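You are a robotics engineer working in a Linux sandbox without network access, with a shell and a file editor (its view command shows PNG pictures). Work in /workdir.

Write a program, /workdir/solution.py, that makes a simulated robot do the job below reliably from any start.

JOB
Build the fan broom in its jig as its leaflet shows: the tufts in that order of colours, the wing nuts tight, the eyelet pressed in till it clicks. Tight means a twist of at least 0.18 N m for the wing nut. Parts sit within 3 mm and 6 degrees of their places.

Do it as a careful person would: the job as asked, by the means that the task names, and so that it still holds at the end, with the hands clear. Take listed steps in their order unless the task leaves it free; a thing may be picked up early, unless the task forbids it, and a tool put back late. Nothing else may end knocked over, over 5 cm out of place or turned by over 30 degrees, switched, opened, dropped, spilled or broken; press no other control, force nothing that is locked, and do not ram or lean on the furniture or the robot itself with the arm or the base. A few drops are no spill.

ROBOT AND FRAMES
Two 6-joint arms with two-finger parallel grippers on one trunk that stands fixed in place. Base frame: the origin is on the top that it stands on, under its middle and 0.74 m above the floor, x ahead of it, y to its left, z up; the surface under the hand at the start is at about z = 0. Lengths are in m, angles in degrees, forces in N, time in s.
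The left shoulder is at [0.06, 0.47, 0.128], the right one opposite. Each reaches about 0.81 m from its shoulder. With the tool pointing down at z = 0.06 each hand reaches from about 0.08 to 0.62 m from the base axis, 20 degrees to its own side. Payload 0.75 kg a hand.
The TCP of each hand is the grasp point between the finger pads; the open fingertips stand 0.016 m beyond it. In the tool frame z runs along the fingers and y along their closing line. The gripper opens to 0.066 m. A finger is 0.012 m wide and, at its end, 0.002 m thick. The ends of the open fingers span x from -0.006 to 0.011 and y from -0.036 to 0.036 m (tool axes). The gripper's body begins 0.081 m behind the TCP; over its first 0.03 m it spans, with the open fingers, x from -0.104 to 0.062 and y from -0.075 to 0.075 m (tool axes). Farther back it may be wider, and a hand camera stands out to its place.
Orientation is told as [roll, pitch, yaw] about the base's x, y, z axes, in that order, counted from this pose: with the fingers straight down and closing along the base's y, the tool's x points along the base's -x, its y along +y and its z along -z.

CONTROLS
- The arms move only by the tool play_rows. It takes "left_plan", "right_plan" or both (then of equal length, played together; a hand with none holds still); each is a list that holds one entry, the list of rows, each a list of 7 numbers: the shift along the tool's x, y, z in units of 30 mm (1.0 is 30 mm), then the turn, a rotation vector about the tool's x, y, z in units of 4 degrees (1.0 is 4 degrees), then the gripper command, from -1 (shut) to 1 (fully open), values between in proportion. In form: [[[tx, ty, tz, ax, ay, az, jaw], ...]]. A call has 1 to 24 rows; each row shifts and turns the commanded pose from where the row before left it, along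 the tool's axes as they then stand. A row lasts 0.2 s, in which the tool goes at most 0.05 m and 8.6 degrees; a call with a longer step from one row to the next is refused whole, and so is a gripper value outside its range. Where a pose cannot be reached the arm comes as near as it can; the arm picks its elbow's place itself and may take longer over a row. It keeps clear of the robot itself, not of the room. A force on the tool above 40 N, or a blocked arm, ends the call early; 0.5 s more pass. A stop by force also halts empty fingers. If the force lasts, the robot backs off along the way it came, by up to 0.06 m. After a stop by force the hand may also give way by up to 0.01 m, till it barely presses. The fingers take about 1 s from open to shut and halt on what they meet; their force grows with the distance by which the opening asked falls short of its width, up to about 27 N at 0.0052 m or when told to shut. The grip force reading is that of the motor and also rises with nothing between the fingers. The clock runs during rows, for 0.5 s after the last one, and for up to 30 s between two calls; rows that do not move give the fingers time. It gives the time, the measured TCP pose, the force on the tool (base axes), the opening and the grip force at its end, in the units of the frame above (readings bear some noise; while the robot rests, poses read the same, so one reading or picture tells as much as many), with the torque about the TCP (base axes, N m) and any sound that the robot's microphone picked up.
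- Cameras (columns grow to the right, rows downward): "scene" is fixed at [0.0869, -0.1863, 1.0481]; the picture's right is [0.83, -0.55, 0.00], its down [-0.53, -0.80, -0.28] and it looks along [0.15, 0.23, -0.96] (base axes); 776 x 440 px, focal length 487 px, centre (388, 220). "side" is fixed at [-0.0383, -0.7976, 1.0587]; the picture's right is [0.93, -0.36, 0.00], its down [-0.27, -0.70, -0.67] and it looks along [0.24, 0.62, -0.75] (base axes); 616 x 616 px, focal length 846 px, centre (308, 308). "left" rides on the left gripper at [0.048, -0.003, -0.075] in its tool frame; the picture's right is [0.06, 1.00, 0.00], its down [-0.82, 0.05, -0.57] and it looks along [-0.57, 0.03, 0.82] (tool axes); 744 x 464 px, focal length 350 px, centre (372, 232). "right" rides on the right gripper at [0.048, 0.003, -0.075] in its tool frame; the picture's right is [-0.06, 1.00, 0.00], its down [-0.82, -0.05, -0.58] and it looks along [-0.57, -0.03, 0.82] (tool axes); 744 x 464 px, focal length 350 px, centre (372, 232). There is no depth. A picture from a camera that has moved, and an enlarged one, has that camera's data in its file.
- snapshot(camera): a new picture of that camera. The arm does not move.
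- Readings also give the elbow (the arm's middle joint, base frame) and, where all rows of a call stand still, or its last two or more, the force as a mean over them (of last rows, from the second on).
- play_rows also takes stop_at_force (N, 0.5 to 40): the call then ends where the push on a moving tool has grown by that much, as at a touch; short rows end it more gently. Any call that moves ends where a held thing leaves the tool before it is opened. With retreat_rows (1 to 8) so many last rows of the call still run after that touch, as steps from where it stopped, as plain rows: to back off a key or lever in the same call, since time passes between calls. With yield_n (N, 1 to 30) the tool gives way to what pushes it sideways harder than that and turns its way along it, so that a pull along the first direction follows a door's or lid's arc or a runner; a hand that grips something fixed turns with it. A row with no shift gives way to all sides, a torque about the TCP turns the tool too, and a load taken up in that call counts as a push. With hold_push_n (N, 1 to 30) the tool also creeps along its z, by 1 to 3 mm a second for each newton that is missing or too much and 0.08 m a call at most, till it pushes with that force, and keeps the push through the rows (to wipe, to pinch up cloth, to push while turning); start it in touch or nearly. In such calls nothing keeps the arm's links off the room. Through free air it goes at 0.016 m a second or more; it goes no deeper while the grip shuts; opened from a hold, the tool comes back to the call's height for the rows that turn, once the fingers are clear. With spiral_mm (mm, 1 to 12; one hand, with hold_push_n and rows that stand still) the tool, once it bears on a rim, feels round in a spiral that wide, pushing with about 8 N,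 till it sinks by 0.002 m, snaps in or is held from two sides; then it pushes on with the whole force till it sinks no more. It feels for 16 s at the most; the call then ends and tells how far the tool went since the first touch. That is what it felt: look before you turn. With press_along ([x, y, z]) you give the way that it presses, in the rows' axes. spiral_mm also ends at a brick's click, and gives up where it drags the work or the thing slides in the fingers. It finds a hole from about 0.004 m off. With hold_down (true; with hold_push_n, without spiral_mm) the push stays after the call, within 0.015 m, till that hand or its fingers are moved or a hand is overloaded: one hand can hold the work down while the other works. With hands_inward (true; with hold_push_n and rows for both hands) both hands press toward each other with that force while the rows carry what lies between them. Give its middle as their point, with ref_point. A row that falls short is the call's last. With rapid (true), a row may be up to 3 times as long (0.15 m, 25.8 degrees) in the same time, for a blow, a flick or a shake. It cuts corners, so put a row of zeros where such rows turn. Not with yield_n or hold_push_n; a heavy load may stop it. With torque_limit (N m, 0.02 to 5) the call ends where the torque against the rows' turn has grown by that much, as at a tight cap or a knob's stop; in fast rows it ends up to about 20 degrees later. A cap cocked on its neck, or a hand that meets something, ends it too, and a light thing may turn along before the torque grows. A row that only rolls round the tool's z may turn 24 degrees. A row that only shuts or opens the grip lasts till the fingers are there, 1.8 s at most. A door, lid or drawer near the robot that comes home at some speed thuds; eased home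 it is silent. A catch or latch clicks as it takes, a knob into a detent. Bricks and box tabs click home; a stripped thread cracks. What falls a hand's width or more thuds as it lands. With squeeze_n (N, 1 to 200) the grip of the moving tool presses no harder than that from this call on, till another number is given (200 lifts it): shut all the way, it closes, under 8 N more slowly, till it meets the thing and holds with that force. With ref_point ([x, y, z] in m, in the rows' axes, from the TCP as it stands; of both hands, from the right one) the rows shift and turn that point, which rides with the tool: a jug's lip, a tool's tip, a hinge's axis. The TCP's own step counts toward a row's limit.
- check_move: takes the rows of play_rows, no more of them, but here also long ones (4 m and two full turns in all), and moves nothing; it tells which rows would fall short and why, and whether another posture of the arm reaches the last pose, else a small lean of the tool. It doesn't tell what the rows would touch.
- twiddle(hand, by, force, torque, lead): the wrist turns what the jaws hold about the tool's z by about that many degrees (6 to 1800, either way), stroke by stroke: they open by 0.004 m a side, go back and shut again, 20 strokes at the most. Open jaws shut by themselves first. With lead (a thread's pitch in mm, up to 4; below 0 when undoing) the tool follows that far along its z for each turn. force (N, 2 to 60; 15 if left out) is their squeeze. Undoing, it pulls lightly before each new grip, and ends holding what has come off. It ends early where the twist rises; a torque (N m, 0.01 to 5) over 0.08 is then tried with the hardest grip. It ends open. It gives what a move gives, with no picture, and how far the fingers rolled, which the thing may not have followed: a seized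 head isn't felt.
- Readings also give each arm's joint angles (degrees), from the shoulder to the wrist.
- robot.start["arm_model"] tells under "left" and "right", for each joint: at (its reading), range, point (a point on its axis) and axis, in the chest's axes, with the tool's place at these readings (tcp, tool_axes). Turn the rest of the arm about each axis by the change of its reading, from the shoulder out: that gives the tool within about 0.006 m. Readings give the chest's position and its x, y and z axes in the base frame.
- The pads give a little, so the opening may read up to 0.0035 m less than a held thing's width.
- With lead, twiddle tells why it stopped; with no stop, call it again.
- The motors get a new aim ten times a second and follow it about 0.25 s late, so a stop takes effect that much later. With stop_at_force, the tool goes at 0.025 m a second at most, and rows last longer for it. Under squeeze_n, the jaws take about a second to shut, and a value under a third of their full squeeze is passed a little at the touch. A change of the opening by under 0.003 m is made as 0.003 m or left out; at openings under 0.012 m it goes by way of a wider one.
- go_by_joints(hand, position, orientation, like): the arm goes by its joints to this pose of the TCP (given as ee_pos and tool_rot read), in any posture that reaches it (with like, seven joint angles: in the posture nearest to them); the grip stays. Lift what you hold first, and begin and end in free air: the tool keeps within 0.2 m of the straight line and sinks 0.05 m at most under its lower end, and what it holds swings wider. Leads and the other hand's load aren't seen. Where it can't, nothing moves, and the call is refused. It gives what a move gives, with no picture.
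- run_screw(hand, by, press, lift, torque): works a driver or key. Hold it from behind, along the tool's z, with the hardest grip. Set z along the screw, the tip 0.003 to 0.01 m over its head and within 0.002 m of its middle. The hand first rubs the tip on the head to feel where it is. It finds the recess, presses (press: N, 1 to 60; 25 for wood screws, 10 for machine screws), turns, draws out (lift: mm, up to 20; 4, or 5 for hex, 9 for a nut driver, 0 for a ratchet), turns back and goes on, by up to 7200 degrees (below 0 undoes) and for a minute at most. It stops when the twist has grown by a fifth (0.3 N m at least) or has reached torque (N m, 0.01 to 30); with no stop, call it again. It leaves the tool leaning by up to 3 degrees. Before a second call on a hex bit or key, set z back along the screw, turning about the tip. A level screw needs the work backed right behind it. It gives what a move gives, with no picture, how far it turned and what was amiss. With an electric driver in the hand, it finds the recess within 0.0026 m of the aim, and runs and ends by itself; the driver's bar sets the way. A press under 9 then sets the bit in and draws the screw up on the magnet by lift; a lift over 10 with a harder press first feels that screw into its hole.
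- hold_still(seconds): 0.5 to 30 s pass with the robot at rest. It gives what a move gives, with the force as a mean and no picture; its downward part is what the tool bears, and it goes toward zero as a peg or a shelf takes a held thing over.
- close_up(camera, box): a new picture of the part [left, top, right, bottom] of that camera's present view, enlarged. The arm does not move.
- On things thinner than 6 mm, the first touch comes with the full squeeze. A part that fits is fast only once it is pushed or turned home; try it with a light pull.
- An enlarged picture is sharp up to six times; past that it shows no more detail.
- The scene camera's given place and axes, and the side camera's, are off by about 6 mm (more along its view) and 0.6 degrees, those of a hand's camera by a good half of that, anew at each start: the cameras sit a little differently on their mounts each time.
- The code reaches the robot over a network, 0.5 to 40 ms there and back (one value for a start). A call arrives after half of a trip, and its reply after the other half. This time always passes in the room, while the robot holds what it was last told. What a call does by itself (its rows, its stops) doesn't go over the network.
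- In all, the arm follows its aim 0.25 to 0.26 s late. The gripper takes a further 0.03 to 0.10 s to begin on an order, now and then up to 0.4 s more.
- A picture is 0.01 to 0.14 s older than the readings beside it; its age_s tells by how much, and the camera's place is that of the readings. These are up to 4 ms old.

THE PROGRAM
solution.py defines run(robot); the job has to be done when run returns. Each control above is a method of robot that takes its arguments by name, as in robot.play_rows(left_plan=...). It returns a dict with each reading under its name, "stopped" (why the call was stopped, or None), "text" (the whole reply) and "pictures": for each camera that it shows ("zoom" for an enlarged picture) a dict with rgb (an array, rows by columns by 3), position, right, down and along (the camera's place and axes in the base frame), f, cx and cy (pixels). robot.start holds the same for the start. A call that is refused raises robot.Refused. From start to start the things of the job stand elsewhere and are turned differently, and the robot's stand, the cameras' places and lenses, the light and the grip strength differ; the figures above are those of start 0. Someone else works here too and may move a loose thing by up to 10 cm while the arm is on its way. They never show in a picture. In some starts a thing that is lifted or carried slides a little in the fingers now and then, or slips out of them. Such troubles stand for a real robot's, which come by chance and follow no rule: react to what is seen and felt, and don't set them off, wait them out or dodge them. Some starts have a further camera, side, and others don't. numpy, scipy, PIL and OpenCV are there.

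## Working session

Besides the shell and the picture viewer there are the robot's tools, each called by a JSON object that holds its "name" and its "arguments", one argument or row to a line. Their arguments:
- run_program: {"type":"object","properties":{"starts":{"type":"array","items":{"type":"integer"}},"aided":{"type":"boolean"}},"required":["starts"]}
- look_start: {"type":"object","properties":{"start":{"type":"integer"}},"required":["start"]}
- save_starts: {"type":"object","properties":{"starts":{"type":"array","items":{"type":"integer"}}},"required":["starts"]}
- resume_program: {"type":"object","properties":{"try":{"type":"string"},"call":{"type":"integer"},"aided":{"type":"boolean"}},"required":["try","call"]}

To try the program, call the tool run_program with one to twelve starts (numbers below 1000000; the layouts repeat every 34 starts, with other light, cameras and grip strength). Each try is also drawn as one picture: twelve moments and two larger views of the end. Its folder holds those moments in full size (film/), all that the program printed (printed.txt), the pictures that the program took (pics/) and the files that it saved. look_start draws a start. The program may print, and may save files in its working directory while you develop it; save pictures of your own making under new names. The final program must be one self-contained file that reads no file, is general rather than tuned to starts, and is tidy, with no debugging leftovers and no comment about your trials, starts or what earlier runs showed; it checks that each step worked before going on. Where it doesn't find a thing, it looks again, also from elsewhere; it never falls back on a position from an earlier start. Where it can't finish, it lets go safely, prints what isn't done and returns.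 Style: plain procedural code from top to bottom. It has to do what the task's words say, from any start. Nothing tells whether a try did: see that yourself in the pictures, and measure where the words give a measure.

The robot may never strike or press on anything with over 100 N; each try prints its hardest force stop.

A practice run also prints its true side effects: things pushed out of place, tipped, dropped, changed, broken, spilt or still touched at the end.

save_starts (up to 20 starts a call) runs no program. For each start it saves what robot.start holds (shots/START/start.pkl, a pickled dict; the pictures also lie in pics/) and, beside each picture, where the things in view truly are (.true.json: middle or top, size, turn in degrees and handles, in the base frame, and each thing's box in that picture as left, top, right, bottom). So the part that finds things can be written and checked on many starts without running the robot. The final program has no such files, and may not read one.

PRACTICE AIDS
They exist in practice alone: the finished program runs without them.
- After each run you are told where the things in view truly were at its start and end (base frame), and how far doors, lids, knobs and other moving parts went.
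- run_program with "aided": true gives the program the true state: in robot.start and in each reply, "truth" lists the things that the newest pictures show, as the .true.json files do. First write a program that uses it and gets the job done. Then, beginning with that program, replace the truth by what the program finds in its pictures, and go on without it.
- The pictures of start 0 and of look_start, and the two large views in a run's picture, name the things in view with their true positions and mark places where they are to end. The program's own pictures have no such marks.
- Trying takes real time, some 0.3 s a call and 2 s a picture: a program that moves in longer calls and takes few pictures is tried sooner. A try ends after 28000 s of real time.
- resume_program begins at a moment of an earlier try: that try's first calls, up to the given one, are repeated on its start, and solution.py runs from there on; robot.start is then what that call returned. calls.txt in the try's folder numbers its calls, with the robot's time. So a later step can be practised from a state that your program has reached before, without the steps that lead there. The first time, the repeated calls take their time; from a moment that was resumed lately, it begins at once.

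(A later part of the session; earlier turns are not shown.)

```bash
cd /workdir; cat src/c_vision.py; cat dev/lib.py; cat dev/show.py; cat dev/seg.sh
```

```text
# ---------------------------------------------------------------- pictures and edge fitting

CREASED = (STEEL, HUB, WOOD, BROWN)
LOOSE = ((WOOD, HUB), (RED, DULL))


def given_pose(raw):
    """The camera's pose as the robot tells it."""
    pose = shift(*np.array(raw['position']) * 1000)
    pose[:3, :3] = Rotation.from_matrix(np.array([raw['right'], raw['down'], raw['along']]).T).as_matrix()
    return pose


def lens_of(camera, raw):
    """A picture's camera data, without its colours."""
    return dict(camera=camera, f=raw['f'], centre=np.array([raw['cx'], raw['cy']]),
                free=np.ones(np.shape(raw['rgb'])[:2], np.uint8))


def white_balance(raw):
    """The gains that make the plain surfaces in a picture grey."""
    rgb = np.asarray(raw['rgb'], np.float32)[::4, ::4].reshape(-1, 3)
    tint = tint_of(rgb)
    plain = tint[(np.abs(tint).max(1) < .25) & (rgb.min(1) > 60)]
    cast = np.median(plain, 0) if len(plain) > 500 else np.zeros(2)
    return np.exp([-cast[0], 0, cast[1]]).astype(np.float32)


def tint_of(rgb):
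    """Red against green and green against blue, which shade hardly changes."""
    return -np.diff(np.log(rgb + 12), axis=-1)


def project(pic, points, pose=np.eye(4)):
    seen = apply(inv(pic['pose']) @ pose, points)
    return pic['f'] * seen[..., :2] / np.maximum(seen[..., 2:], 1) + pic['centre'], seen[..., 2]


def sample(image, pixels, border=cv2.BORDER_REPLICATE):
    pixels = (pixels - .5).astype(np.float32)
    return cv2.remap(image, pixels[..., 0], pixels[..., 1], cv2.INTER_LINEAR, borderMode=border)


def is_framed(pic, pixels):
    return (pixels > 3).all(-1) & (pixels < np.subtract(pic['free'].shape[::-1], 3)).all(-1)


def in_view(pic, pixels):
    inside = is_framed(pic, pixels)
    u, v = np.moveaxis(np.where(inside[..., None], pixels, 0).astype(int), -1, 0)
    return inside & (pic['free'][v, u] > 0)


def top_view(pic, area, height, cell):
    """The level plane at this height over (x0, x1, y0, y1): colours, what is in view, and each cell's place."""
    x, y = np.meshgrid(np.arange(area[0], area[1], cell), np.arange(area[2], area[3], cell))
    places = np.stack([x, y, np.full(x.shape, height)], -1)
    pixels, depth = project(pic, places)
    seen = in_view(pic, pixels) & (depth > 20)
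    coarse = cell * pic['f'] / np.median(depth[seen]) if seen.any() else 1
    rgb = cv2.GaussianBlur(pic['rgb'], (0, 0), .4 * coarse) if coarse > 1.3 else pic['rgb']
    return sample(rgb, np.clip(pixels, -9, 9999)), seen, places


def first_hit(model, pic, pose, pixels):
    """Material, depth and surface normal of the model at these pixels."""
    camera, planes, breaks = inv(pose) @ pic['pose'], model['planes'], model['firsts'][1:]
    rays = np.float32(camera[:3, :3] @ np.c_[(pixels - pic['centre']) / pic['f'], np.ones(len(pixels))].T)
    heights = np.float32(planes @ camera[:, 3] + 1e-6)
    nearness = (planes[:, :3] / -heights[:, None]) @ rays
    hits = np.zeros((len(breaks) + 2, len(pixels)), np.float32)
    for hit, solid, front in zip(hits[1:], np.split(nearness, breaks), np.split(heights > 0, breaks)):
        if front.any():
            enter = solid[front].min(0)
            hit[:] = enter * (enter > solid[~front].max(0, initial=0))
    nearest, material = hits.max(0), np.r_[model['backdrop'], model['materials']][hits.argmax(0)]
    face = planes[(nearness == nearest).argmax(0), :3]
    return material, 1 / np.maximum(nearest, 1e-9), face * np.isin(material, CREASED)[:, None]


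def differ(first, second, crease):
    """Whether two hits lie on other materials, or on either side of a crease in metal."""
    return (first[0] != second[0]) | (norm(first[2] - second[2], axis=1) > crease)


def outline(model, pic, pose):
    """The numbers of the model's visible edge points, with their normals and steps of tint."""
    pixels, depth = project(pic, model['points'], pose)
    along = project(pic, model['points'] + .1 * model['tangents'], pose)[0] - pixels
    length = norm(along, axis=1)
    keep = np.flatnonzero((depth > 20) & in_view(pic, pixels) & (length * depth > .035 * pic['f']))
    normals = along[keep, ::-1] * (1, -1) / length[keep, None]
    if not len(keep):
        return keep, normals, normals
    crease = .7 if pic['f'] > 7 * depth[keep].mean() else .95
    before, after = (first_hit(model, pic, pose, pixels[keep] + normals * s) for s in (-.05, .05))
    good = differ(before, after, crease) & (before[0] != UNSURE) & (after[0] != UNSURE)
    good &= np.abs(np.minimum(before[1], after[1]) - depth[keep]) < 1.2
    for near, s in ((before, -2.5), (after, 2.5)):
        if good.any():
            beside = first_hit(model, pic, pose, (pixels[keep] + normals * s)[good])
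            good[good] = ~differ([a[good] for a in near], beside, crease)
    return keep[good], normals[good], (TINTS[after[0]] - TINTS[before[0]])[good]


def find_edges(pic, pixels, normals, steps, reach):
    """How far along each normal the picture has its edge, and whether it has one."""
    offsets = np.arange(-reach - 4, reach + 4.1, .5)
    line = pixels[:, None] + normals[:, None] * offsets[:, None]
    across = (normals[:, ::-1] * (1, -1))[:, None]
    profile = np.mean([sample(pic['rgb'], line + across * s) for s in (-1.5, -.5, .5, 1.5)], 0)
    slope = np.pad(norm(profile[:, 2:] - profile[:, :-2], axis=2), ((0, 0), (1, 1)))
    size = norm(steps, axis=1)
    colours = np.dstack([tint_of(profile), np.log(profile[..., 1] + 12)])
    summed = np.cumsum((colours * (steps / np.maximum(size, .01)[:, None] ** 2)[:, None]).sum(2), 1)
    j = np.arange(8, len(offsets) - 8)
    tinted = np.minimum((summed[:, j + 6] - summed[:, j + 1] - summed[:, j - 2] + summed[:, j - 7]) / 5, 1)
    plain = slope[:, j] / (slope[:, j] + 12)
    strength = np.where((size > .1)[:, None], tinted, plain)
    best = (strength * np.exp(-.5 * (offsets[j] / (.9 * reach)) ** 2)).argmax(1)
    rows = np.arange(len(best))[:, None]
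    found = strength[rows[:, 0], best] > .3
    peak = j[best] - 3 + slope[rows, j[best, None] + np.arange(-3, 4)].argmax(1)
    weights = slope[rows, peak[:, None] + np.arange(-2, 3)] ** 2
    return offsets[peak] + .5 * weights @ np.arange(-2, 3) / (weights.sum(1) + 1e-6), found


def fit_model(model, pic, guess, doubt, reaches, frame=None, edges=outline, play=()):
    """Move the model onto the picture's edges, held to the guess by its doubt along and about the frame's axes.

    With a play, and doubts for it, the jig's plate and the clamp may also move against the stock, each in x, y and yaw.
    Gives the pose, the share of the outline that fits, the number of fitting points, the spread left and the play.
    """
    frame = guess if frame is None else frame
    start, doubt, rest = np.r_[np.zeros(6), play], np.array(doubt, float), inv(frame) @ guess
    move, grain = start, max(1., model['rough'] * pic['f'] / norm(pic['pose'][:3, 3] - frame[:3, 3]))
    for reach in (max(3, int(reach / grain)) for reach in reaches):
        shown, normals, steps = edges(model, pic, frame @ twist(move[:6]) @ rest)

        def placed(vector):
            points = model['points'][shown]
            for materials, loose in zip(LOOSE, vector[6:].reshape(-1, 3)):
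                points = np.where(np.isin(model['owners'][shown, None], materials), apply(flat(*loose), points), points)
            return project(pic, points, frame @ twist(vector[:6]) @ rest)[0]

        pixels = placed(move)
        offsets, found = find_edges(pic, pixels, normals * grain, steps, reach) if len(shown) else (0, np.zeros(0, bool))
        if found.sum() < 8:
            return guess, 0., 0, doubt, play

        def misfit(vector):
            return (((placed(vector) - pixels) * normals).sum(1) / grain - offsets)[found]

        for k in range(6):
            error = misfit(move)
            slopes = np.array([(misfit(move + e * 1e-3) - error) * 1e3 for e in np.eye(len(move))]).T
            scale = max(.5, reach / 2 * .6 ** k)
            weights = 1 / (1 + (error / scale) ** 2) / (2 * scale) ** 2
            stiffness = slopes.T @ (slopes * weights[:, None]) + np.diag(doubt ** -2)
            move = move - np.linalg.solve(stiffness, slopes.T @ (weights * error) + (move - start) / doubt ** 2)
    fitting = int((np.abs(misfit(move)) < 1).sum())
    return frame @ twist(move[:6]) @ rest, fitting / len(shown), fitting, np.sqrt(np.diag(inv(stiffness))), move[6:]


def best_matches(layers, stencil, yaws):
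    """For each cell, the best correlation of the layers with the stencil of each yaw, and that yaw."""
    best, best_yaw = np.full(layers[0].shape, -np.inf, np.float32), np.zeros(layers[0].shape)
    for yaw in yaws:
        score = sum(cv2.filter2D(np.float32(layer), -1, np.float32(kernel), borderType=cv2.BORDER_CONSTANT)
                    for layer, kernel in zip(layers, stencil(yaw)))
        best_yaw[score > best] = yaw
        best = np.maximum(best, score)
    return best, best_yaw


def paint(solids, pose, radius, cell):
    """The footprint of convex solids in a square of cells about the origin."""
    half = int(radius / cell)
    image = np.zeros((2 * half + 1, 2 * half + 1), np.uint8)
    for corners in solids:
        cells = (apply(pose, corners)[:, :2] / cell + half) * 16
        cv2.fillConvexPoly(image, cv2.convexHull(cells.round().astype(np.int32)), 1, shift=4)
    return image.astype(np.float32)


def likeness(rgb, material, width=.11):
    return np.exp(-.5 * (norm(tint_of(rgb) - TINTS[material, :2], axis=-1) / width) ** 2)


def spot_jig(pic, area, yaws):
    """The jig's rough pose from its two wood colours, and how much of it matches."""
    rgb, seen, places = top_view(pic, area, 20, 4)
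    wood, brown = likeness(rgb, WOOD) * seen, likeness(rgb, BROWN) * seen
    stock = [corners for corners, material in jig_solids() if material == BROWN]
    plate = [prism(PLATE, 0, 1)]

    def stencil(yaw):
        pose = turn('z', yaw) @ shift(0, -80)
        inner, whole = paint(stock, pose, 230, 4), paint(plate, pose, 230, 4)
        around = cv2.dilate(whole, np.ones((13, 13))) - whole
        return (whole - 3 * inner - around) / whole.sum(), (3 * inner - .5 * whole - .5 * around) / whole.sum()

    score, yaw = best_matches((wood, brown), stencil, yaws)
    cell = np.unravel_index(score.argmax(), score.shape)
    return flat(*places[cell][:2], yaw[cell]) @ shift(0, -80), score[cell]


import glob,sys,pickle,time,os
sys.path.insert(0,'/workdir/dev')
for _f in sorted(glob.glob('/workdir/src/[a-y]_*.py')): exec(compile(open(_f).read(),_f,'exec'))
from mont import mont
from truth import truth
np.set_printoptions(precision=2,suppress=True,linewidth=200)
def start(s): return pickle.load(open(f'/workdir/shots/{s}/start.pkl','rb'))
def u8(a): return np.clip(a,0,255).astype(np.uint8)
def overlay(pic,model,pose,s=2,im=None,col=(0,255,0),edges=None):
    if im is None: im=cv2.resize(u8(pic['rgb']),None,fx=s,fy=s,interpolation=cv2.INTER_CUBIC)
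    P=model['points'][(edges or outline)(model,pic,pose)[0]]
    for u,v in project(pic,P,pose)[0]: cv2.circle(im,(int(u*s*16)-8,int(v*s*16)-8),16,col,-1,cv2.LINE_AA,4)
    return im
def true_jig(s):
    T=truth(s); w=[t for t in T if t['name']=='broom stock']
    c=w[0]['centre'] if w else {14:(.335,-.075),19:(.335,-.025)}[s]
    return flat(c[0]*1000,c[1]*1000-15,0)
def rundir(n): return glob.glob(f'/workdir/runs/{n:03d}_*')[0] if isinstance(n,int) else '/workdir/runs/%03d_start%d'%n
def loadlog(n):
    L=pickle.load(open(rundir(n)+'/log.pkl','rb'))
    for l in L: l['raw']['rgb']=cv2.imdecode(l['raw']['rgb'],1)
    return L
def loadstate(n):
    a,r,c,p=pickle.load(open(rundir(n)+'/state.pkl','rb')); ARM.update(a); ROOM.update(r); CAMERA.update(c); PARTS[:]=p
    for q in PARTS: q.update({k:v for k,v in make_part(q['kind'],q['colour']).items() if k in('solids','model','pieces')})
    ROOM['model']=make_model(jig_solids(),3)
def repic(l):
    if l['arm']: ARM[l['camera']].update(l['arm'])
    CAMERA.setdefault(l['camera'],dict(pose=l['pose']))['gains']=l['gains']
    pic=prepare(l['camera'],l['raw']); pic['pose']=l['pose']
    return pic
COLS=dict(red=RED,yellow=YELLOW,green=GREEN,blue=BLUE)
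def tpose(t):
    n=t['name'].split()[-1]; x,y,z=np.array(t['centre'])*1000; a=t['yaw']
    if n=='nut': return flat(x,y,a,7)@turn('x',90)@shift(z=-10) if t['tilt']>45 else flat(x,y,a,z-10)
    if n=='washer': return flat(x,y,0,12)
    if n=='eyelet': return flat(x,y,0,0)
    if n=='bar': return flat(x,y,a+90)@shift(0,-86)
    return flat(x,y,a+90,7)@shift(0,-83.5)
def true_parts(s):
    out=[]
    for t in truth(s%34):
        n=t['name'].split()[-1]
        if n in('nut','washer','eyelet','bar','tuft'):
            p=dict(_PT.setdefault((n,t['name']),None) or make_part({'bar':'clamp'}.get(n,n),COLS.get(t['name'].split()[0]))); _PT[n,t['name']]=dict(p); p['pose']=tpose(t); out.append(p)
    return out
_PT={}
def say(*a): print(*a)
def scatter(series,w=300,h=240,title='',lim=None):
    im=np.full((h,w,3),255,np.uint8); X=np.concatenate([s[0] for s in series]); Y=np.concatenate([s[1] for s in series])
    x0,x1,y0,y1=lim or (X.min(),X.max()+1e-9,Y.min(),Y.max()+1e-9)
    f=lambda x,y:(int(8+(x-x0)/(x1-x0)*(w-16)),int(h-8-(y-y0)/(y1-y0)*(h-16)))
    cv2.line(im,f(x0,0),f(x1,0),(200,200,200)); cv2.line(im,f(0,y0),f(0,y1),(200,200,200))
    for (xs,ys),c in zip(series,[(220,0,0),(0,150,0),(0,0,220),(0,0,0),(200,120,0),(150,0,150)]*5):
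        for x,y in zip(xs,ys): cv2.circle(im,f(x,y),2,c,-1)
    cv2.putText(im,title+' x%.2f..%.2f y%.2f..%.2f'%(x0,x1,y0,y1),(2,10),0,.35,(0,0,0)); cv2.rectangle(im,(0,0),(w-1,h-1),(0,0,0))
    return im
_MOM={}
def at_moment(run,l):
    if run not in _MOM: _MOM[run]=list(pickle.load(open(rundir(run)+'/moments.pkl','rb')).values())
    a,r,p,n,idx,cams=min(_MOM[run],key=lambda m:abs(m[3]-l['call']+.6))
    ROOM.update(r); PARTS[:]=[dict(q) for q in p]; ARM.update({h:dict(v) for h,v in a.items()})
    for h in HANDS: ARM[h]['part']=PARTS[idx[h][0]] if idx[h] else None
is_allowed=lambda *a: True
ROOM.setdefault('misses',[])
# usage: show.py RUN START idx idx ...  -> viz/show.png : logged pictures with best fit overlays
from lib import *
run=(int(sys.argv[1]),int(sys.argv[2])); loadstate(run); L=loadlog(run); ims=[]
mods={(p['kind'],p['colour']):make_part(p['kind'],p['colour'])['model'] for p in PARTS}
cols=int(os.environ.get('COLS',3)); S=float(os.environ.get('S',.7)); RAW=os.environ.get('RAW')
for i in map(int,sys.argv[3:]):
    l=L[i]; at_moment(run,l); pic=repic(l); im=u8(pic['rgb']).copy()
    if l['fits'] and not RAW:
        f=max(l['fits'],key=lambda f:f['share'])
        m=mods.get(f['name']) or dict(ROOM['model'])
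        im=overlay(pic,m,l['fits'][0]['guess'],1,im,(255,0,255)); im=overlay(pic,m,f['pose'],1,im)
    im=cv2.resize(im,None,fx=S,fy=S,interpolation=cv2.INTER_AREA if S<1 else cv2.INTER_CUBIC)
    cv2.putText(im,'%d %s %s'%(i,[s for s in l['stack'] if s not in('take','take_close','close_look')][:1],['%.2f'%f['share'] for f in l['fits']][:3]),(3,14),0,.5,(255,255,0),1); ims.append(im)
h=max(i.shape[0] for i in ims); w=max(i.shape[1] for i in ims)
out=np.zeros((h*((len(ims)+cols-1)//cols),w*min(cols,len(ims)),3),np.uint8)
for k,im in enumerate(ims): out[k//cols*h:k//cols*h+im.shape[0],k%cols*w:k%cols*w+im.shape[1]]=im
cv2.imwrite('/workdir/viz/show.png',out[...,::-1])
#!/bin/bash
# seg.sh RUN START P0 P1 [grep -v pattern]
awk -v a=$3 -v b=$4 '{p=$3; gsub(/[^0-9]/,"",p); if (p+0>=a && p+0<=b) print}' /workdir/runs/$(printf %03d $1)_start$2/log.txt | grep -v -E "${5:-spot_metal|fit recognise}" | sed -E 's/ t[0-9]+ p/ p/; s/ +/ /g' | cut -c1-${W:-170}
```

```bash
cd /workdir; cat src/e_calib.py
```

```text
# ---------------------------------------------------------------- cameras and calibration

JIG_MIDDLE = shift(0, 83, 33)
SHEET = shift(z=5) @ turn('y', 30)
SHEET_CORNERS = np.array([(0, -210, 0), (0, 210, 0), (0, 210, 297), (0, -210, 297)], float)


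def hide(pic, pose, corners, margin=0):
    """Leave out the part of the picture that this convex body covers."""
    pixels, depth = project(pic, corners, pose)
    if depth.min() > 3:
        hull = cv2.convexHull(np.clip(pixels, -3e4, 3e4).astype(np.int32))
        cv2.fillConvexPoly(pic['free'], hull, 0)
        cv2.polylines(pic['free'], [hull], True, 0, 2 * margin + 1)


def without(pic, bodies, margin):
    """The picture without what these convex bodies, and so many mm around them, cover."""
    pic = dict(pic, free=pic['free'].copy())
    for corners in bodies:
        hide(pic, np.eye(4), corners, round(margin * pic['f'] / norm(corners.mean(0) - pic['pose'][:3, 3])))
    return pic


def hide_fingers(pic, pose, width):
    for side in (1, -1):
        for corners in (np.vstack([FINGER_TIP, FINGER_NECK, FINGER_ROOT[4:] * (.7, .7, 1)]), FINGER_ROOT,
                        block(-25, 22, 5, 75, -80, -55)):
            hide(pic, pose, (corners + (0, width / 2, 0)) * (1, side, 1), 4)


def prepare(camera, raw):
    """A picture with the best known pose of its camera."""
    pic = dict(lens_of(camera, raw), rgb=np.asarray(raw['rgb'], np.float32) * CAMERA[camera]['gains'], pose=eye(camera))
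    if camera in HANDS:
        pic['tool'] = tool(camera)
        hide_fingers(pic, pic['tool'], ARM[camera]['width'])
    return pic


def eye(camera):
    """The camera's present pose."""
    return tool(camera) @ ARM[camera]['mount'] if camera in HANDS else CAMERA[camera]['pose']


def take(camera, box=None):
    """A new picture. An arm at rest may still creep, so its readings are renewed first."""
    if camera in HANDS:
        call('hold_still', seconds=.5)
    reply = call('snapshot', camera=camera) if box is None else call('close_up', camera=camera, box=box)
    return prepare(camera, next(iter(reply['pictures'].values())))


def take_close(camera, points, margin):
    """An enlarged picture of these points and the margin around them."""
    lens = dict(CAMERA[camera], pose=eye(camera))
    pixels, depth = project(lens, points)
    size = np.array(lens['free'].shape[::-1], float)
    share = np.clip(((np.ptp(pixels, axis=0) + 2 * margin * lens['f'] / max(depth.min(), 20)) / size).max(), .25, 1)
    corner = np.clip((pixels.min(0) + pixels.max(0) - size * share) / 2, 0, size * (1 - share))
    return take(camera, np.r_[corner, corner + size * share].round().astype(int).tolist() if share < .9 else None)


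def line_edges(model, pic, pose):
    """Like outline, for a model that is only a list of lines, with the same step of colour across each."""
    pixels = project(pic, model['points'], pose)[0]
    along = project(pic, model['points'] + .1 * model['tangents'], pose)[0] - pixels
    keep = np.flatnonzero(in_view(pic, pixels))
    normals = along[:, ::-1] * (1, -1) / (norm(along, axis=1)[:, None] + 1e-9)
    return keep, normals[keep], np.tile(model['step'], (len(keep), 1))


def line_model(lines, count, step):
    shares = np.linspace(.1, .9, count)[:, None]
    return dict(points=np.vstack([a + (b - a) * shares for a, b in lines]), step=step, rough=0.,
                tangents=np.vstack([np.tile((b - a) / norm(b - a), (count, 1)) for a, b in lines]))


def find_mount(hand):
    """Where the camera sits, from the outline of the open fingers."""
    lines = []
    for side in (1, -1):
        tip, neck = ((corners + (0, ARM[hand]['width'] / 2, 0)) * (1, side, 1) for corners in (FINGER_TIP, FINGER_NECK))
        lines += [line[::side] for line in ((neck[2], tip[2]), (tip[1], tip[0]), (tip[0], neck[0]))]
    pic = take(hand)
    pic['free'][:] = 1
    pose, share = fit_model(line_model(lines, 16, (0, 0, -.6)), pic, pic['tool'], (4, 4, 5, .4, .4, .4),
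                            (40, 25, 12, 6, 3), edges=line_edges)[:2]
    if share > .75:
        ARM[hand]['mount'] = inv(pose) @ pic['pose']
    return share > .75


def calibrate():
    """Fit the joints' offsets and the jig's place to all views of the jig."""
    def misfit(x):
        ROOM['jig'], ARM['left']['offsets'], ARM['right']['offsets'] = flat(*x[:3]), x[3:9], x[9:]
        rows = [(x - ROOM['first fit']) / (15, 15, 2, *[2, .7, .7, 2, 2, 2] * 2)]
        for hand, q, seen, spread in ROOM['views']:
            camera = forward(hand, q + ARM[hand]['offsets']) @ ARM[hand]['mount']
            rows.append(untwist(inv(ROOM['jig'] @ JIG_MIDDLE) @ camera @ seen @ JIG_MIDDLE) / spread)
        return np.concatenate(rows)

    ROOM['fit'] = least_squares(misfit, ROOM['fit'], loss='soft_l1', f_scale=2., max_nfev=12).x
    misfit(ROOM['fit'])
    lay_out_room()


def bearing(hand, point):
    return np.degrees(np.arctan2(point[1] - shoulder(hand)[1], point[0] - shoulder(hand)[0]))


def is_free(hand, pose, room=15):
    q = joints_for(hand, pose)
    return q is not None and clearance(hand, q, ROOM['tall'] + ROOM['low'], bulk(hand)) > room


def view_pose(hand, point, range_, yaws, pitches):
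    """The first free pose of the tool from which its camera has the point ahead of the fingers, at that range."""
    ray = np.array([0, -.23, 1])
    ahead, outward = apply(ARM[hand]['mount'], ray / norm(ray) * range_), flat(*point[:2], bearing(hand, point), point[2])
    poses = (outward @ turn('y', -leaning) @ pointing(yaw, pitch) @ shift(*-ahead)
             for leaning in (0, 10, 20, 30) for pitch in pitches for yaw in yaws)
    return next((pose for pose in poses if is_free(hand, pose)), None)


def look_from(hand, point, range_, turned, pitches=(0, 15, 30)):
    """Bring the hand's camera to see a point, with the hand turned by about so much; tells whether it can."""
    pose = view_pose(hand, point, range_, turned * np.array([1, .8, 1.3, .5, 1.6]), pitches)
    if pose is not None:
        take_turn(hand)
        ARM[hand]['jaw'] = FULL_OPEN
        travel(hand, pose)
    return pose is not None


def views_of(point, range_, turns, count):
    """Bring a camera to see a point from so many sides, one after the other; gives its hand each time."""
    hands = sorted(HANDS, key=lambda hand: norm(point[:2] - shoulder(hand)[:2]) + 200 * is_parked(hand))
    return itertools.islice((hand for hand in hands for turned in turns if look_from(hand, point, range_, turned)), count)


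def find_jig(pic):
    """The jig's pose in a picture of the whole table, or None."""
    guess, score = spot_jig(pic, (0, 800, -500, 500), range(-180, 180, 6))
    pic['free'] &= cv2.erode((pic['rgb'].max(2) > 60).astype(np.uint8), np.ones((3, 3)))
    reaches = (25, 18, 12, 7, 4, 3) if pic['camera'] in HANDS else (8, 5, 3, 2)
    doubt = (15, 15, 15, 4, 4, 5) if pic['camera'] in HANDS else (15, 15, 10, 1, 1, 5)
    pose, share, count = fit_model(ROOM['model'], pic, guess, doubt, reaches)[:3]
    return pose if score > .15 and share > .5 and count > 100 else None


def find_leaflet(pics):
    """Where the leaflet stands beside the jig: its white sheet is brighter than all around it."""
    rim = line_model(list(zip(SHEET_CORNERS, np.roll(SHEET_CORNERS, -1, 0))), 20, (0, 0, .25))
    inward = np.cross((1, 0, 0), rim['tangents']) * 5
    poses = np.array([flat(x, y, yaw) for x in range(150, 240, 4) for y in range(-80, 280, 6) for yaw in range(-8, 9, 2)])
    score = np.zeros(len(poses))
    for pic in pics:
        light, sides = np.log(cv2.blur(pic['rgb'].min(2), (3, 3)) + 12), []
        for points in (rim['points'] + inward, rim['points'] - inward):
            moved = np.einsum('nij,kj->nki', poses, np.c_[apply(SHEET, points), np.ones(len(points))])[..., :3]
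            pixels, depth = project(pic, moved, ROOM['jig'])
            sides.append(np.where(in_view(pic, pixels) & (depth > 20), sample(light, np.clip(pixels, -9, 9999)), np.nan))
        score += np.nansum(np.clip(sides[0] - sides[1], -.1, .25) * (sides[0] > np.median(light) - .3), 1)
    return poses[score.argmax()] if score.max() > 4 else None


def look_at_jig(hand, range_, turned, pitches):
    if not look_from(hand, apply(ROOM['jig'], [0, 70, 30]), range_, turned, pitches):
        return
    pic = take(hand)
    if any(view[0] == hand for view in ROOM['views']):
        seen, share, _, spread = fit_model(ROOM['model'], pic, ROOM['jig'], (15, 15, 15, 4, 4, 4), (25, 14, 7, 4, 3))[:4]
    else:
        seen, share, spread = find_jig(dict(pic, free=pic['free'].copy())), 1., np.zeros(6)
    if seen is not None and share > .6:
        ROOM['views'].append((hand, ARM[hand]['q'], inv(pic['pose']) @ seen, np.hypot(3 * spread, [.5] * 3 + [.12] * 3)))
        calibrate()


def set_up(robot):
    """Find the jig and the leaflet, and learn how far the arms and their cameras are off."""
    ROOM.update(robot=robot, views=[], heard='', mistakes=[], misses=[], play=np.zeros(6), model=make_model(jig_solids(), 3), jig=flat(360, -90, 0), leaflet=shift(150, 95))
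    lay_out_room()
    for hand in HANDS:
        pose = read_pose(robot.start, hand)
        mount = inv(pose) @ given_pose(robot.start['pictures'][hand])
        ARM[hand].update({'q': inverse(hand, pose), 'sent': pose, 'offsets': np.zeros(6), 'mount': mount,
                          'joints': robot.start[hand + '_joint angles'], 'jaw': FULL_OPEN, 'width': FULL_OPEN,
                          'load': np.zeros((0, 4)), 'part': None})
    for camera, raw in robot.start['pictures'].items():
        CAMERA[camera] = dict(lens_of(camera, raw), gains=white_balance(raw), pose=given_pose(raw))
    for hand in HANDS:
        resync(hand)
        park(hand)
        for angle in (0, 40, -40, 80):
            if angle:
                slide(hand, tool(hand) @ turn('z', angle))
            if find_mount(hand):
                break
        else:
            raise Trouble(f'the {hand} fingers were not recognised')
    ROOM['fixed'] = [camera for camera in robot.start['pictures'] if camera not in HANDS]
    pics = {camera: take(camera) for camera in ROOM['fixed']}
    seen = {camera: find_jig(pic) for camera, pic in pics.items()}
    seen = {camera: pose for camera, pose in seen.items() if pose is not None}
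    for pose in list(seen.values())[:1]:
        ROOM['jig'] = flat(*pose[:2, 3], heading(pose))
    ROOM['fit'] = ROOM['first fit'] = np.r_[ROOM['jig'][:2, 3], heading(ROOM['jig']), np.zeros(12)]
    pics = [dict(pics[camera], pose=ROOM['jig'] @ inv(pose) @ pics[camera]['pose']) for camera, pose in seen.items()]
    leaflet = find_leaflet(pics)
    ROOM['leaflet'] = ROOM['leaflet'] if leaflet is None else leaflet
    lay_out_room()
    for hand in HANDS:
        for view in ((300, 0, (5, -5, -15)), (200, 80, (0, 15, 30)), (200, -80, (0, 15, 30)), (190, 0, (15, 0, -10))):
            look_at_jig(hand, *view)
        if sum(view[0] == hand for view in ROOM['views']) < 2:
            raise Trouble(f'the {hand} camera did not find the jig')
        park(hand)
    for camera, pose in seen.items():
        CAMERA[camera]['pose'] = ROOM['jig'] @ inv(pose) @ CAMERA[camera]['pose']
```

```bash
cd /workdir; cat src/d_arm.py; cat dev/sum.py; cat dev/py
```

```text
# ---------------------------------------------------------------- the arms

SIGN = {'left': -1, 'right': 1}
JOINT_LOW = np.array([-170, -95, 30, -150, 12, -172])
JOINT_HIGH = np.array([170, 66, 160, 150, 121, 172])
FRICTION = np.array([.12, .1, .35, .15, .2, .25])
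FINE = np.array([.025, .03, .08, .1, .1, .3])
FULL_OPEN = 66.
HOVER = 28.
TIP = np.array([3.7, 0, 15.2])
BODY = np.array([(0, y, -100, 22) for y in (-55, -28, 0, 28, 55)] + [(0, 0, z, 35) for z in (-130, -165, -200)]
                + [(50, 0, -78, 14), (30, 0, -88, 12), (-80, 0, -108, 27), (-50, 0, -120, 18)])
FINGER_TIP = block(-1.26, 8.75, -.1, 1.58, 15.22, 15.22)[:4]
FINGER_NECK = block(-14, 15.7, 3.46, 17.34, -20, -20)[:4]
FINGER_ROOT = block(-23, 20, 5, 33, -62, -27)
FINGER = np.vstack([FINGER_TIP + (FINGER_NECK - FINGER_TIP) * share for share in np.linspace(0, 1, 12) ** 1.3] + [FINGER_ROOT])
FINGER = np.vstack(np.linspace(FINGER[::2], FINGER[1::2], 5))


def shoulder(hand):
    return np.array([60., -470. * SIGN[hand], 128.])


def links(hand, q):
    """Poses of the elbow, the wrist and the tool at these joint angles."""
    s = SIGN[hand]
    elbow = shift(*shoulder(hand)) @ turn('z', s * q[0]) @ turn('y', q[1]) @ shift(60, 0, 300)
    wrist = elbow @ turn('y', q[2]) @ shift(z=300)
    return elbow, wrist, wrist @ turn('z', s * q[3]) @ turn('y', q[4]) @ turn('z', s * q[5]) @ shift(z=199.7)


def forward(hand, q):
    return links(hand, q)[2]


def inverse(hand, pose):
    s, wrist = SIGN[hand], apply(pose, [0, 0, -199.7]) - shoulder(hand)
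    reach, upper = norm(wrist), np.hypot(60, 300)
    bearing, drop = np.degrees([np.arctan2(wrist[1], wrist[0]), np.arccos(wrist[2] / reach)])
    at_shoulder, at_wrist = (np.degrees(np.arccos(np.clip((a * a + reach * reach - b * b) / (2 * a * reach), -1, 1)))
                             for a, b in ((upper, 300), (300, upper)))
    q1 = drop - at_shoulder - np.degrees(np.arctan2(60, 300))
    rest = (turn('z', bearing) @ turn('y', drop + at_wrist)).T @ pose
    return np.array([s * bearing, q1, drop + at_wrist - q1, s * np.degrees(np.arctan2(rest[1, 2], rest[0, 2])),
                     np.degrees(np.arccos(np.clip(rest[2, 2], -1, 1))), s * np.degrees(np.arctan2(rest[2, 1], -rest[2, 0]))])


def tool(hand):
    """Where the tool truly is."""
    return forward(hand, ARM[hand]['q'] + ARM[hand]['offsets'])


def joints_for(hand, pose):
    """The joint readings at which the tool truly has this pose, or None if it is out of reach."""
    true = inverse(hand, pose)
    q = true - ARM[hand]['offsets']
    return q if min(true[2], q[2]) > JOINT_LOW[2] and (q > JOINT_LOW).all() and (q < JOINT_HIGH).all() else None


def command(hand, q, urge=0.):
    """The pose to command so that the arm rests at these joint angles or, with an urge for each joint, moves on to them.

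    The joints sag and have friction; at the shoulder both grow with the wrist's distance.
    """
    reach = norm(links(hand, q)[1][:2, 3] - shoulder(hand)[:2]) / 1000
    return forward(hand, q + (0, .13 - 2.65 * reach, -.5, 0, 0, 0) + urge * (FRICTION + (0, 1.4 * reach, 0, 0, 0, 0)))


def within_reach(hand, poses):
    """The first of these poses that the arm reaches."""
    for pose in poses:
        if joints_for(hand, pose) is not None:
            return pose
    raise Trouble('a pose is out of reach')


def read_pose(reply, hand):
    pose = shift(*np.array(reply[hand + '_ee_pos']) * 1000)
    pose[:3, :3] = Rotation.from_euler('xyz', reply[hand + '_tool_rot'], degrees=True).as_matrix()
    return pose @ turn('y', 180)


def call(control, **arguments):
    """One call of the robot; its readings are noted."""
    robot = ROOM['robot']
    try:
        reply = getattr(robot, control)(**arguments)
    except robot.Refused as refusal:
        raise Trouble(f'{control} was refused: {refusal}')
    ROOM['heard'] += ''.join(line for line in reply.get('text', '').splitlines() if line.startswith('heard'))
    for hand in HANDS:
        if hand + '_ee_pos' in reply:
            ARM[hand].update(q=inverse(hand, read_pose(reply, hand)), width=reply[hand + '_gripper_width'] * 1000,
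                             joints=reply[hand + '_joint angles'])
    return reply


def play(hand, poses, pace=45., **options):
    """Send the arm through these commanded poses; gives why it did not get through, or None."""
    arm, rows = ARM[hand], []
    for pose in poses:
        step = untwist(inv(arm['sent']) @ pose)
        count = int(max(1, np.ceil(norm(step[:3]) / pace), np.ceil(norm(step[3:]) / 8.4)))
        for k in range(count):
            along = apply(twist([0, 0, 0, *(-step[3:] * k / count)]), step[:3])
            rows.append(row(hand, np.r_[along, step[3:]] / count))
        arm['sent'] = pose
    return play_rows(hand, rows, **options)


def row(hand, step):
    return [*map(float, step[:3] / 30), *map(float, step[3:] / 4), ARM[hand]['jaw'] / 33 - 1]


def play_rows(hand, rows, **options):
    """Play rows that end at the pose noted as sent; gives why the arm did not get there, or None."""
    arm, reason = ARM[hand], None
    for first in range(0, len(rows), 24):
        reply = call('play_rows', **{hand + '_plan': [rows[first:first + 24]]}, **options)
        reason = reply['stopped'] or next((key for key in reply if key.startswith(hand + ' hand out of reach')), None)
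        if reason:
            break
    miss = untwist(inv(arm['sent']) @ command(hand, arm['q']))
    if reason or norm(miss[:3]) > 25 or norm(miss[3:]) > 6:
        resync(hand)
    return reason


def resync(hand):
    """Tell the arm its commanded pose outright, so that rows count from a known one."""
    for height in (0, 4, 12):
        pose = ARM[hand]['sent'] = shift(z=height) @ command(hand, ARM[hand]['q'])
        angles = Rotation.from_matrix((pose @ turn('y', 180))[:3, :3]).as_euler('xyz', degrees=True)
        try:
            call('go_by_joints', hand=hand, position=(pose[:3, 3] / 1000).tolist(), orientation=angles.tolist(),
                 like=list(ARM[hand]['joints']))
            return
        except Trouble:
            continue


def glide(hand, path, pace=45., urge=1., **options):
    """Run through joint angles, leading each joint by its sag and its friction."""
    poses, last = [], ARM[hand]['q']
    for q in path:
        poses.append(command(hand, q, urge * np.clip((q - last) / FINE, -1, 1)))
        last = q
    return play(hand, poses, pace, **options)


def between(hand, start, end, pace=45.):
    """Joint angles from start to end, about a row apart."""
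    poses = [forward(hand, start + (end - start) * share) for share in np.linspace(0, 1, 7)]
    steps = np.array([untwist(inv(a) @ b) for a, b in zip(poses, poses[1:])])
    count = int(6 * max(norm(steps[:, :3], axis=1).max() / pace, norm(steps[:, 3:], axis=1).max() / 8.4) * 1.1) + 1
    return [start + (end - start) * (k + 1) / count for k in range(count)]


def straight(hand, start, goal, pace):
    """Joint angles along the straight way between two true poses, or None if some are out of reach."""
    step = untwist(inv(start) @ goal)
    count = int(max(norm(step[:3]) / pace, norm(step[3:]) / 7)) + 1
    path = [joints_for(hand, start @ twist(step * (k + 1) / count)) for k in range(count)]
    return None if any(q is None for q in path) else path


def slide(hand, goal, pace=20., **options):
    path = straight(hand, tool(hand), goal, pace)
    if path is None:
        raise Trouble('a pose is out of reach')
    return glide(hand, path, **options)


def settle(hand, goal, tolerance, tries=8):
    """Nudge the joints till the fingertips are at the goal."""
    aim, urge = joints_for(hand, goal), np.ones(6)
    for _ in range(tries if aim is not None else 0):
        miss = apply(tool(hand), TIP) - apply(goal, TIP)
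        if norm(miss[:2]) < tolerance and abs(miss[2]) < tolerance + .3:
            return True
        before = ARM[hand]['q']
        glide(hand, [aim], urge=urge)
        stuck = np.abs(ARM[hand]['q'] - before) < .3 * np.abs(aim - before) - FINE / 2
        urge = np.where(stuck, np.minimum(urge + .3, 2.2), 1)
    return False


def go(hand, goal, pace, tolerance):
    slide(hand, goal, pace)
    settle(hand, goal, tolerance)


def touch_down(hand, goal):
    """Go down to a pose and a little beyond it, till something stops the fingers."""
    for depth in (1, 3, 5):
        slide(hand, shift(z=-depth) @ goal)
        if apply(tool(hand), TIP)[2] > apply(goal, TIP)[2] - depth + 1.5:
            break


def relax(hand):
    """Stay in place without pressing on anything."""
    glide(hand, [ARM[hand]['q']])


def jaws(hand, width, **options):
    ARM[hand]['jaw'] = float(width)
    return play(hand, [ARM[hand]['sent']], **options)


def roll(hand, angle, step=24., **options):
    """Turn the wrist alone, clockwise as seen from above; gives the reason of a stop, or None."""
    count = int(np.ceil(abs(angle) / step))
    ARM[hand]['sent'] = ARM[hand]['sent'] @ turn('z', angle)
    return play_rows(hand, [row(hand, np.array([0, 0, 0, 0, 0, angle / count]))] * count, **options)


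def faces(corners):
    return np.unique(ConvexHull(corners).equations.round(4), axis=0)


def beyond(planes, points):
    """How far each point lies outside each face."""
    return points @ planes[:, :3].T + planes[:, 3]


def gaps(solids, points):
    """About how far each point is from each of some convex solids, given by their faces."""
    firsts = np.cumsum([0] + [len(solid) for solid in solids[:-1]])
    return np.maximum.reduceat(beyond(np.vstack(solids), points), firsts, axis=1)


def distance(solids, points):
    return gaps(solids, points).min(1)


def finger_points(width):
    side = np.c_[FINGER + (0, width / 2, 0), np.zeros(len(FINGER))]
    return np.vstack([side, side * (1, -1, 1, 1)])


def clearance(hand, q, solids, points):
    """The least room between the solids and the arm with these (x, y, z, radius) points on its tool."""
    elbow, wrist, pose = links(hand, q + ARM[hand]['offsets'])
    forearm = np.linspace(elbow[:3, 3], wrist[:3, 3], 6)
    spine = np.vstack([forearm, apply(elbow, [(-60, 0, 0)])])
    return (distance(solids, np.vstack([apply(pose, points[:, :3]), spine])) - np.r_[points[:, 3], [30] * 6, 45]).min()


def bulk(hand):
    """The gripper and what it holds, as points on the tool."""
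    return np.vstack([BODY, finger_points(max(ARM[hand]['jaw'], ARM[hand]['width'])), ARM[hand]['load']])


def inward(hand, pose):
    """The level direction from a pose to the arm's shoulder."""
    return np.r_[shoulder(hand)[:2] - pose[:2, 3], 0] / norm(shoulder(hand)[:2] - pose[:2, 3])


def raised(hand, pose):
    """Joint angles up from the pose till all is above the work: straight up as far as the reach and the room allow."""
    points, path = bulk(hand), []
    while (distance(ROOM['low'], apply(pose, points[:, :3])) - points[:, 3]).min() < 22 and len(path) < 12:
        steps = [(way, shift(*(inward(hand, pose) * way + (0, 0, 15))) @ pose) for way in (0, 6, 12, 20, -6, -12, -20)]
        steps = [(way, higher, joints_for(hand, higher)) for way, higher in steps if joints_for(hand, higher) is not None]
        if not steps:
            break
        _, pose, q = min(steps, key=lambda step: abs(step[0]) / 4 - min(clearance(hand, step[2], ROOM['tall'], points), 6))
        path.append(q)
    return path


def stand_off(pose):
    """Where the tool comes from and goes back to when it works at this pose."""
    return shift(z=HOVER) @ pose @ shift(z=-20)


def tucked(hand, q):
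    """The arm drawn in at the same bearing and wrist roll."""
    return np.array([q[0], -18., 104., 0., 94., q[5]])


def lifted(hand, q, height):
    """The arm with its tool higher by so much, and drawn in as far as that needs."""
    pose = forward(hand, q + ARM[hand]['offsets'])
    higher = (joints_for(hand, shift(*(inward(hand, pose) * way + (0, 0, height))) @ pose) for way in (0, 15, 30, 60))
    return next((joints for joints in higher if joints is not None), tucked(hand, q))


def travel(hand, goal, tries=2):
    """Go up, over and down to a true pose, by the lowest route that keeps clear of the room."""
    end = joints_for(hand, within_reach(hand, [goal]))
    up, down = [ARM[hand]['q']] + raised(hand, tool(hand)), raised(hand, goal)[::-1] + [end]
    other = HANDS[hand == 'left']
    solids = ROOM['tall'] + ROOM['low'] + [faces(arm_hull(other))]
    ends, routes = (up[-1], down[0]), []
    drawn_in = [tucked(hand, q) for q in ends]
    for via in ([], *([lifted(hand, q, height) for q in ends] for height in (20, 45)), drawn_in[:1], drawn_in[1:], drawn_in):
        stops = [up[-1]] + via + [down[0]]
        route = [q for a, b in zip(stops, stops[1:]) for q in between(hand, a, b)]
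        room = [clearance(hand, q, solids, bulk(hand)) for q in [up[-1]] + route]
        routes.append((min(room) - min(room[0], room[-1], 18), route))
        if routes[-1][0] > -3:
            break
    reason = glide(hand, up[1:] + max(routes, key=lambda r: r[0])[1] + down[1:])
    if reason and tries > 1 and 'out of reach' in reason:
        return travel(hand, goal, tries - 1)
    if reason:
        raise Trouble(f'the {hand} arm did not get there: {reason}')
    resync(hand)


def is_allowed(hand, q):
    """Whether the robot lets the arm take this posture; near its own body it has to be asked."""
    if clearance(hand, q, ROOM['body'], np.vstack([BODY, finger_points(FULL_OPEN)])) > 18:
        return True
    stops = [ARM[hand]['q'], tucked(hand, ARM[hand]['q']), tucked(hand, q), lifted(hand, q, 90), q]
    poses = [ARM[hand]['sent']] + [forward(hand, a + (b - a) * k / 4) for a, b in zip(stops, stops[1:]) for k in range(1, 5)]
    rows = [row(hand, untwist(inv(a) @ b)) for a, b in zip(poses, poses[1:])]
    return 'fall short' not in call('check_move', **{hand + '_plan': [rows]})['text']


def arm_hull(hand):
    elbow, wrist, pose = links(hand, ARM[hand]['q'])
    spine = np.vstack([shoulder(hand), elbow[:3, 3], wrist[:3, 3], apply(pose, bulk(hand)[:, :3])])
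    return (spine[:, None] + 30 * np.vstack([np.eye(3), -np.eye(3)])).reshape(-1, 3)


def is_parked(hand):
    return np.abs(ARM[hand]['q'] - tucked(hand, np.zeros(6))).max() < 8


def park(hand):
    """Draw the arm in at its own side of the table."""
    if not is_parked(hand):
        travel(hand, forward(hand, tucked(hand, np.zeros(6)) + ARM[hand]['offsets']))


def lay_out_room():
    """The fixed things as convex solids: the tall ones, and what lies low on the table."""
    jig, leaflet = ROOM['jig'], ROOM['jig'] @ ROOM['leaflet']
    mast = [lathed([(50, 0), (50, 45)]), lathed([(34, 0), (34, 95)]),
            np.vstack([lathed([(20, 90)]), lathed([(30, 700)], (-100, 0))])]
    bases = [lathed([(r, 0), (r, z)], shoulder(hand)[:2], 8) for hand in HANDS for r, z in ((108, 15), (70, 150))]
    stand = [(x, y, z) for y in (-212, 212) for x, z in ((-2, 0), (-2, 8), (150, 270), (195, 0))]
    walls = [apply(jig, block(-900, 900, 718, 1000, -10, 900)), apply(leaflet, block(200, 400, -1000, 1000, -10, 900))]
    other_work = apply(jig, block(-170, 250, -900, -560, 0, 110))
    ROOM['tall'] = [faces(solid) for solid in mast + bases + walls + [apply(leaflet, stand), other_work]]
    ROOM['body'] = [faces(solid) for solid in mast + [lathed([(132, 0), (96, 175)], shoulder(hand)[:2]) for hand in HANDS]]
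    ROOM['fittings'] = [faces(apply(jig, corners)) for corners, _ in jig_solids()]
    ROOM['low'] = [faces(block(-900, 1500, -1500, 1500, -100, 25)), faces(apply(jig, prism(PLATE, 0, 42))),
                   faces(apply(jig, block(-108, 108, 45, 130, 0, 66)))]


def take_turn(hand):
    """Only one arm is out over the table at a time."""
    park(HANDS[hand == 'left'])


import sys,re,glob
# compact story of a run: sum.py RUN [STARTS...]  (env FROM=kind)
run=int(sys.argv[1]); starts=sys.argv[2:] or sorted((re.search(r'start(\d+)',d).group(1) for d in glob.glob('/workdir/runs/%03d_*'%run)),key=int)
for s in starts:
    out=[]; cur=None
    for l in open('/workdir/runs/%03d_start%s/log.txt'%(run,s)):
        m=re.match(r'\[(\d+) t(\d+) p(\d+)\] (.*)',l)
        if not m: continue
        n,t,p,x=m.groups()
        if x.startswith('plan ====='):
            k=re.match(r'plan ===== (.*?) \(.*\) (left|right) (seat|rest)',x); c=re.search(r'cost (\d+)',x).group(1)
            nm=k.group(1); nm=nm[0].upper() if 'tuft' in nm else nm[0]
            out.append(' %s%s%s@%s'%(nm+'w'*(' w10/' in x),k.group(2)[0] if k.group(3)=='rest' else k.group(2)[0].upper(),'(%s)'%c if int(c)>12 else '',p)); last=''
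        elif 'TROUBLE' in x:
            r=x.split('TROUBLE')[1].strip()[:46].replace('the ','')
            if not out or out[-1]!='{%s}'%r: out.append('{%s}'%r)
        elif x.startswith('check_seat'): out.append('+' if 'True' in x[:16] else '-')
        elif x.startswith('try_seat False'): out.append('x')
        elif x.startswith('stray_tufts'): out.append('{%s}'%re.sub(r'np.float64|[ ()]','',x.split('ASTRAY')[1].split('cpu')[0]) if 'ASTRAY' in x else '')
        elif x.startswith('push_in'): out.append('>')
        elif x.startswith('loosen'): out.append('L')
        elif x.startswith('inspect'): out.append('I')
        elif x.startswith('SHORT'): out.append('#')
        elif 'UNSEEN' in x: out.append('u')
        elif 'SLID' in x: out.append('~')
        elif x.startswith('pick False'): out.append('?')
        elif x.startswith('tighten'): out.append('T' if 'True' in x else 't!')
        elif x.startswith('press_home'): out.append('P' if 'True' in x else 'p!')
        elif x.startswith('search'): out.append('S' if 'True' in x[:12] else 's!')
        elif x.startswith('heard'): out.append('<%s>'%x[7:12])
        elif x.startswith('STOP') and 'torque' not in x and 'held thing' not in x: out.append('[%s]'%x.split(':')[1][:25])
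        elif x.startswith('real'): out.append(' '+x.split(',')[0])
    print('==',s,''.join(out)[:int(__import__('os').environ.get('MAX',900))])
#!/bin/bash
# run a snippet with lib loaded
cd /workdir/dev; (echo "import sys; sys.path.insert(0,'/workdir/dev')"; echo "exec(open('/workdir/dev/lib.py').read())"; cat) > /tmp/snip$$.py; OMP_NUM_THREADS=1 python3 /tmp/snip$$.py "$@"
```

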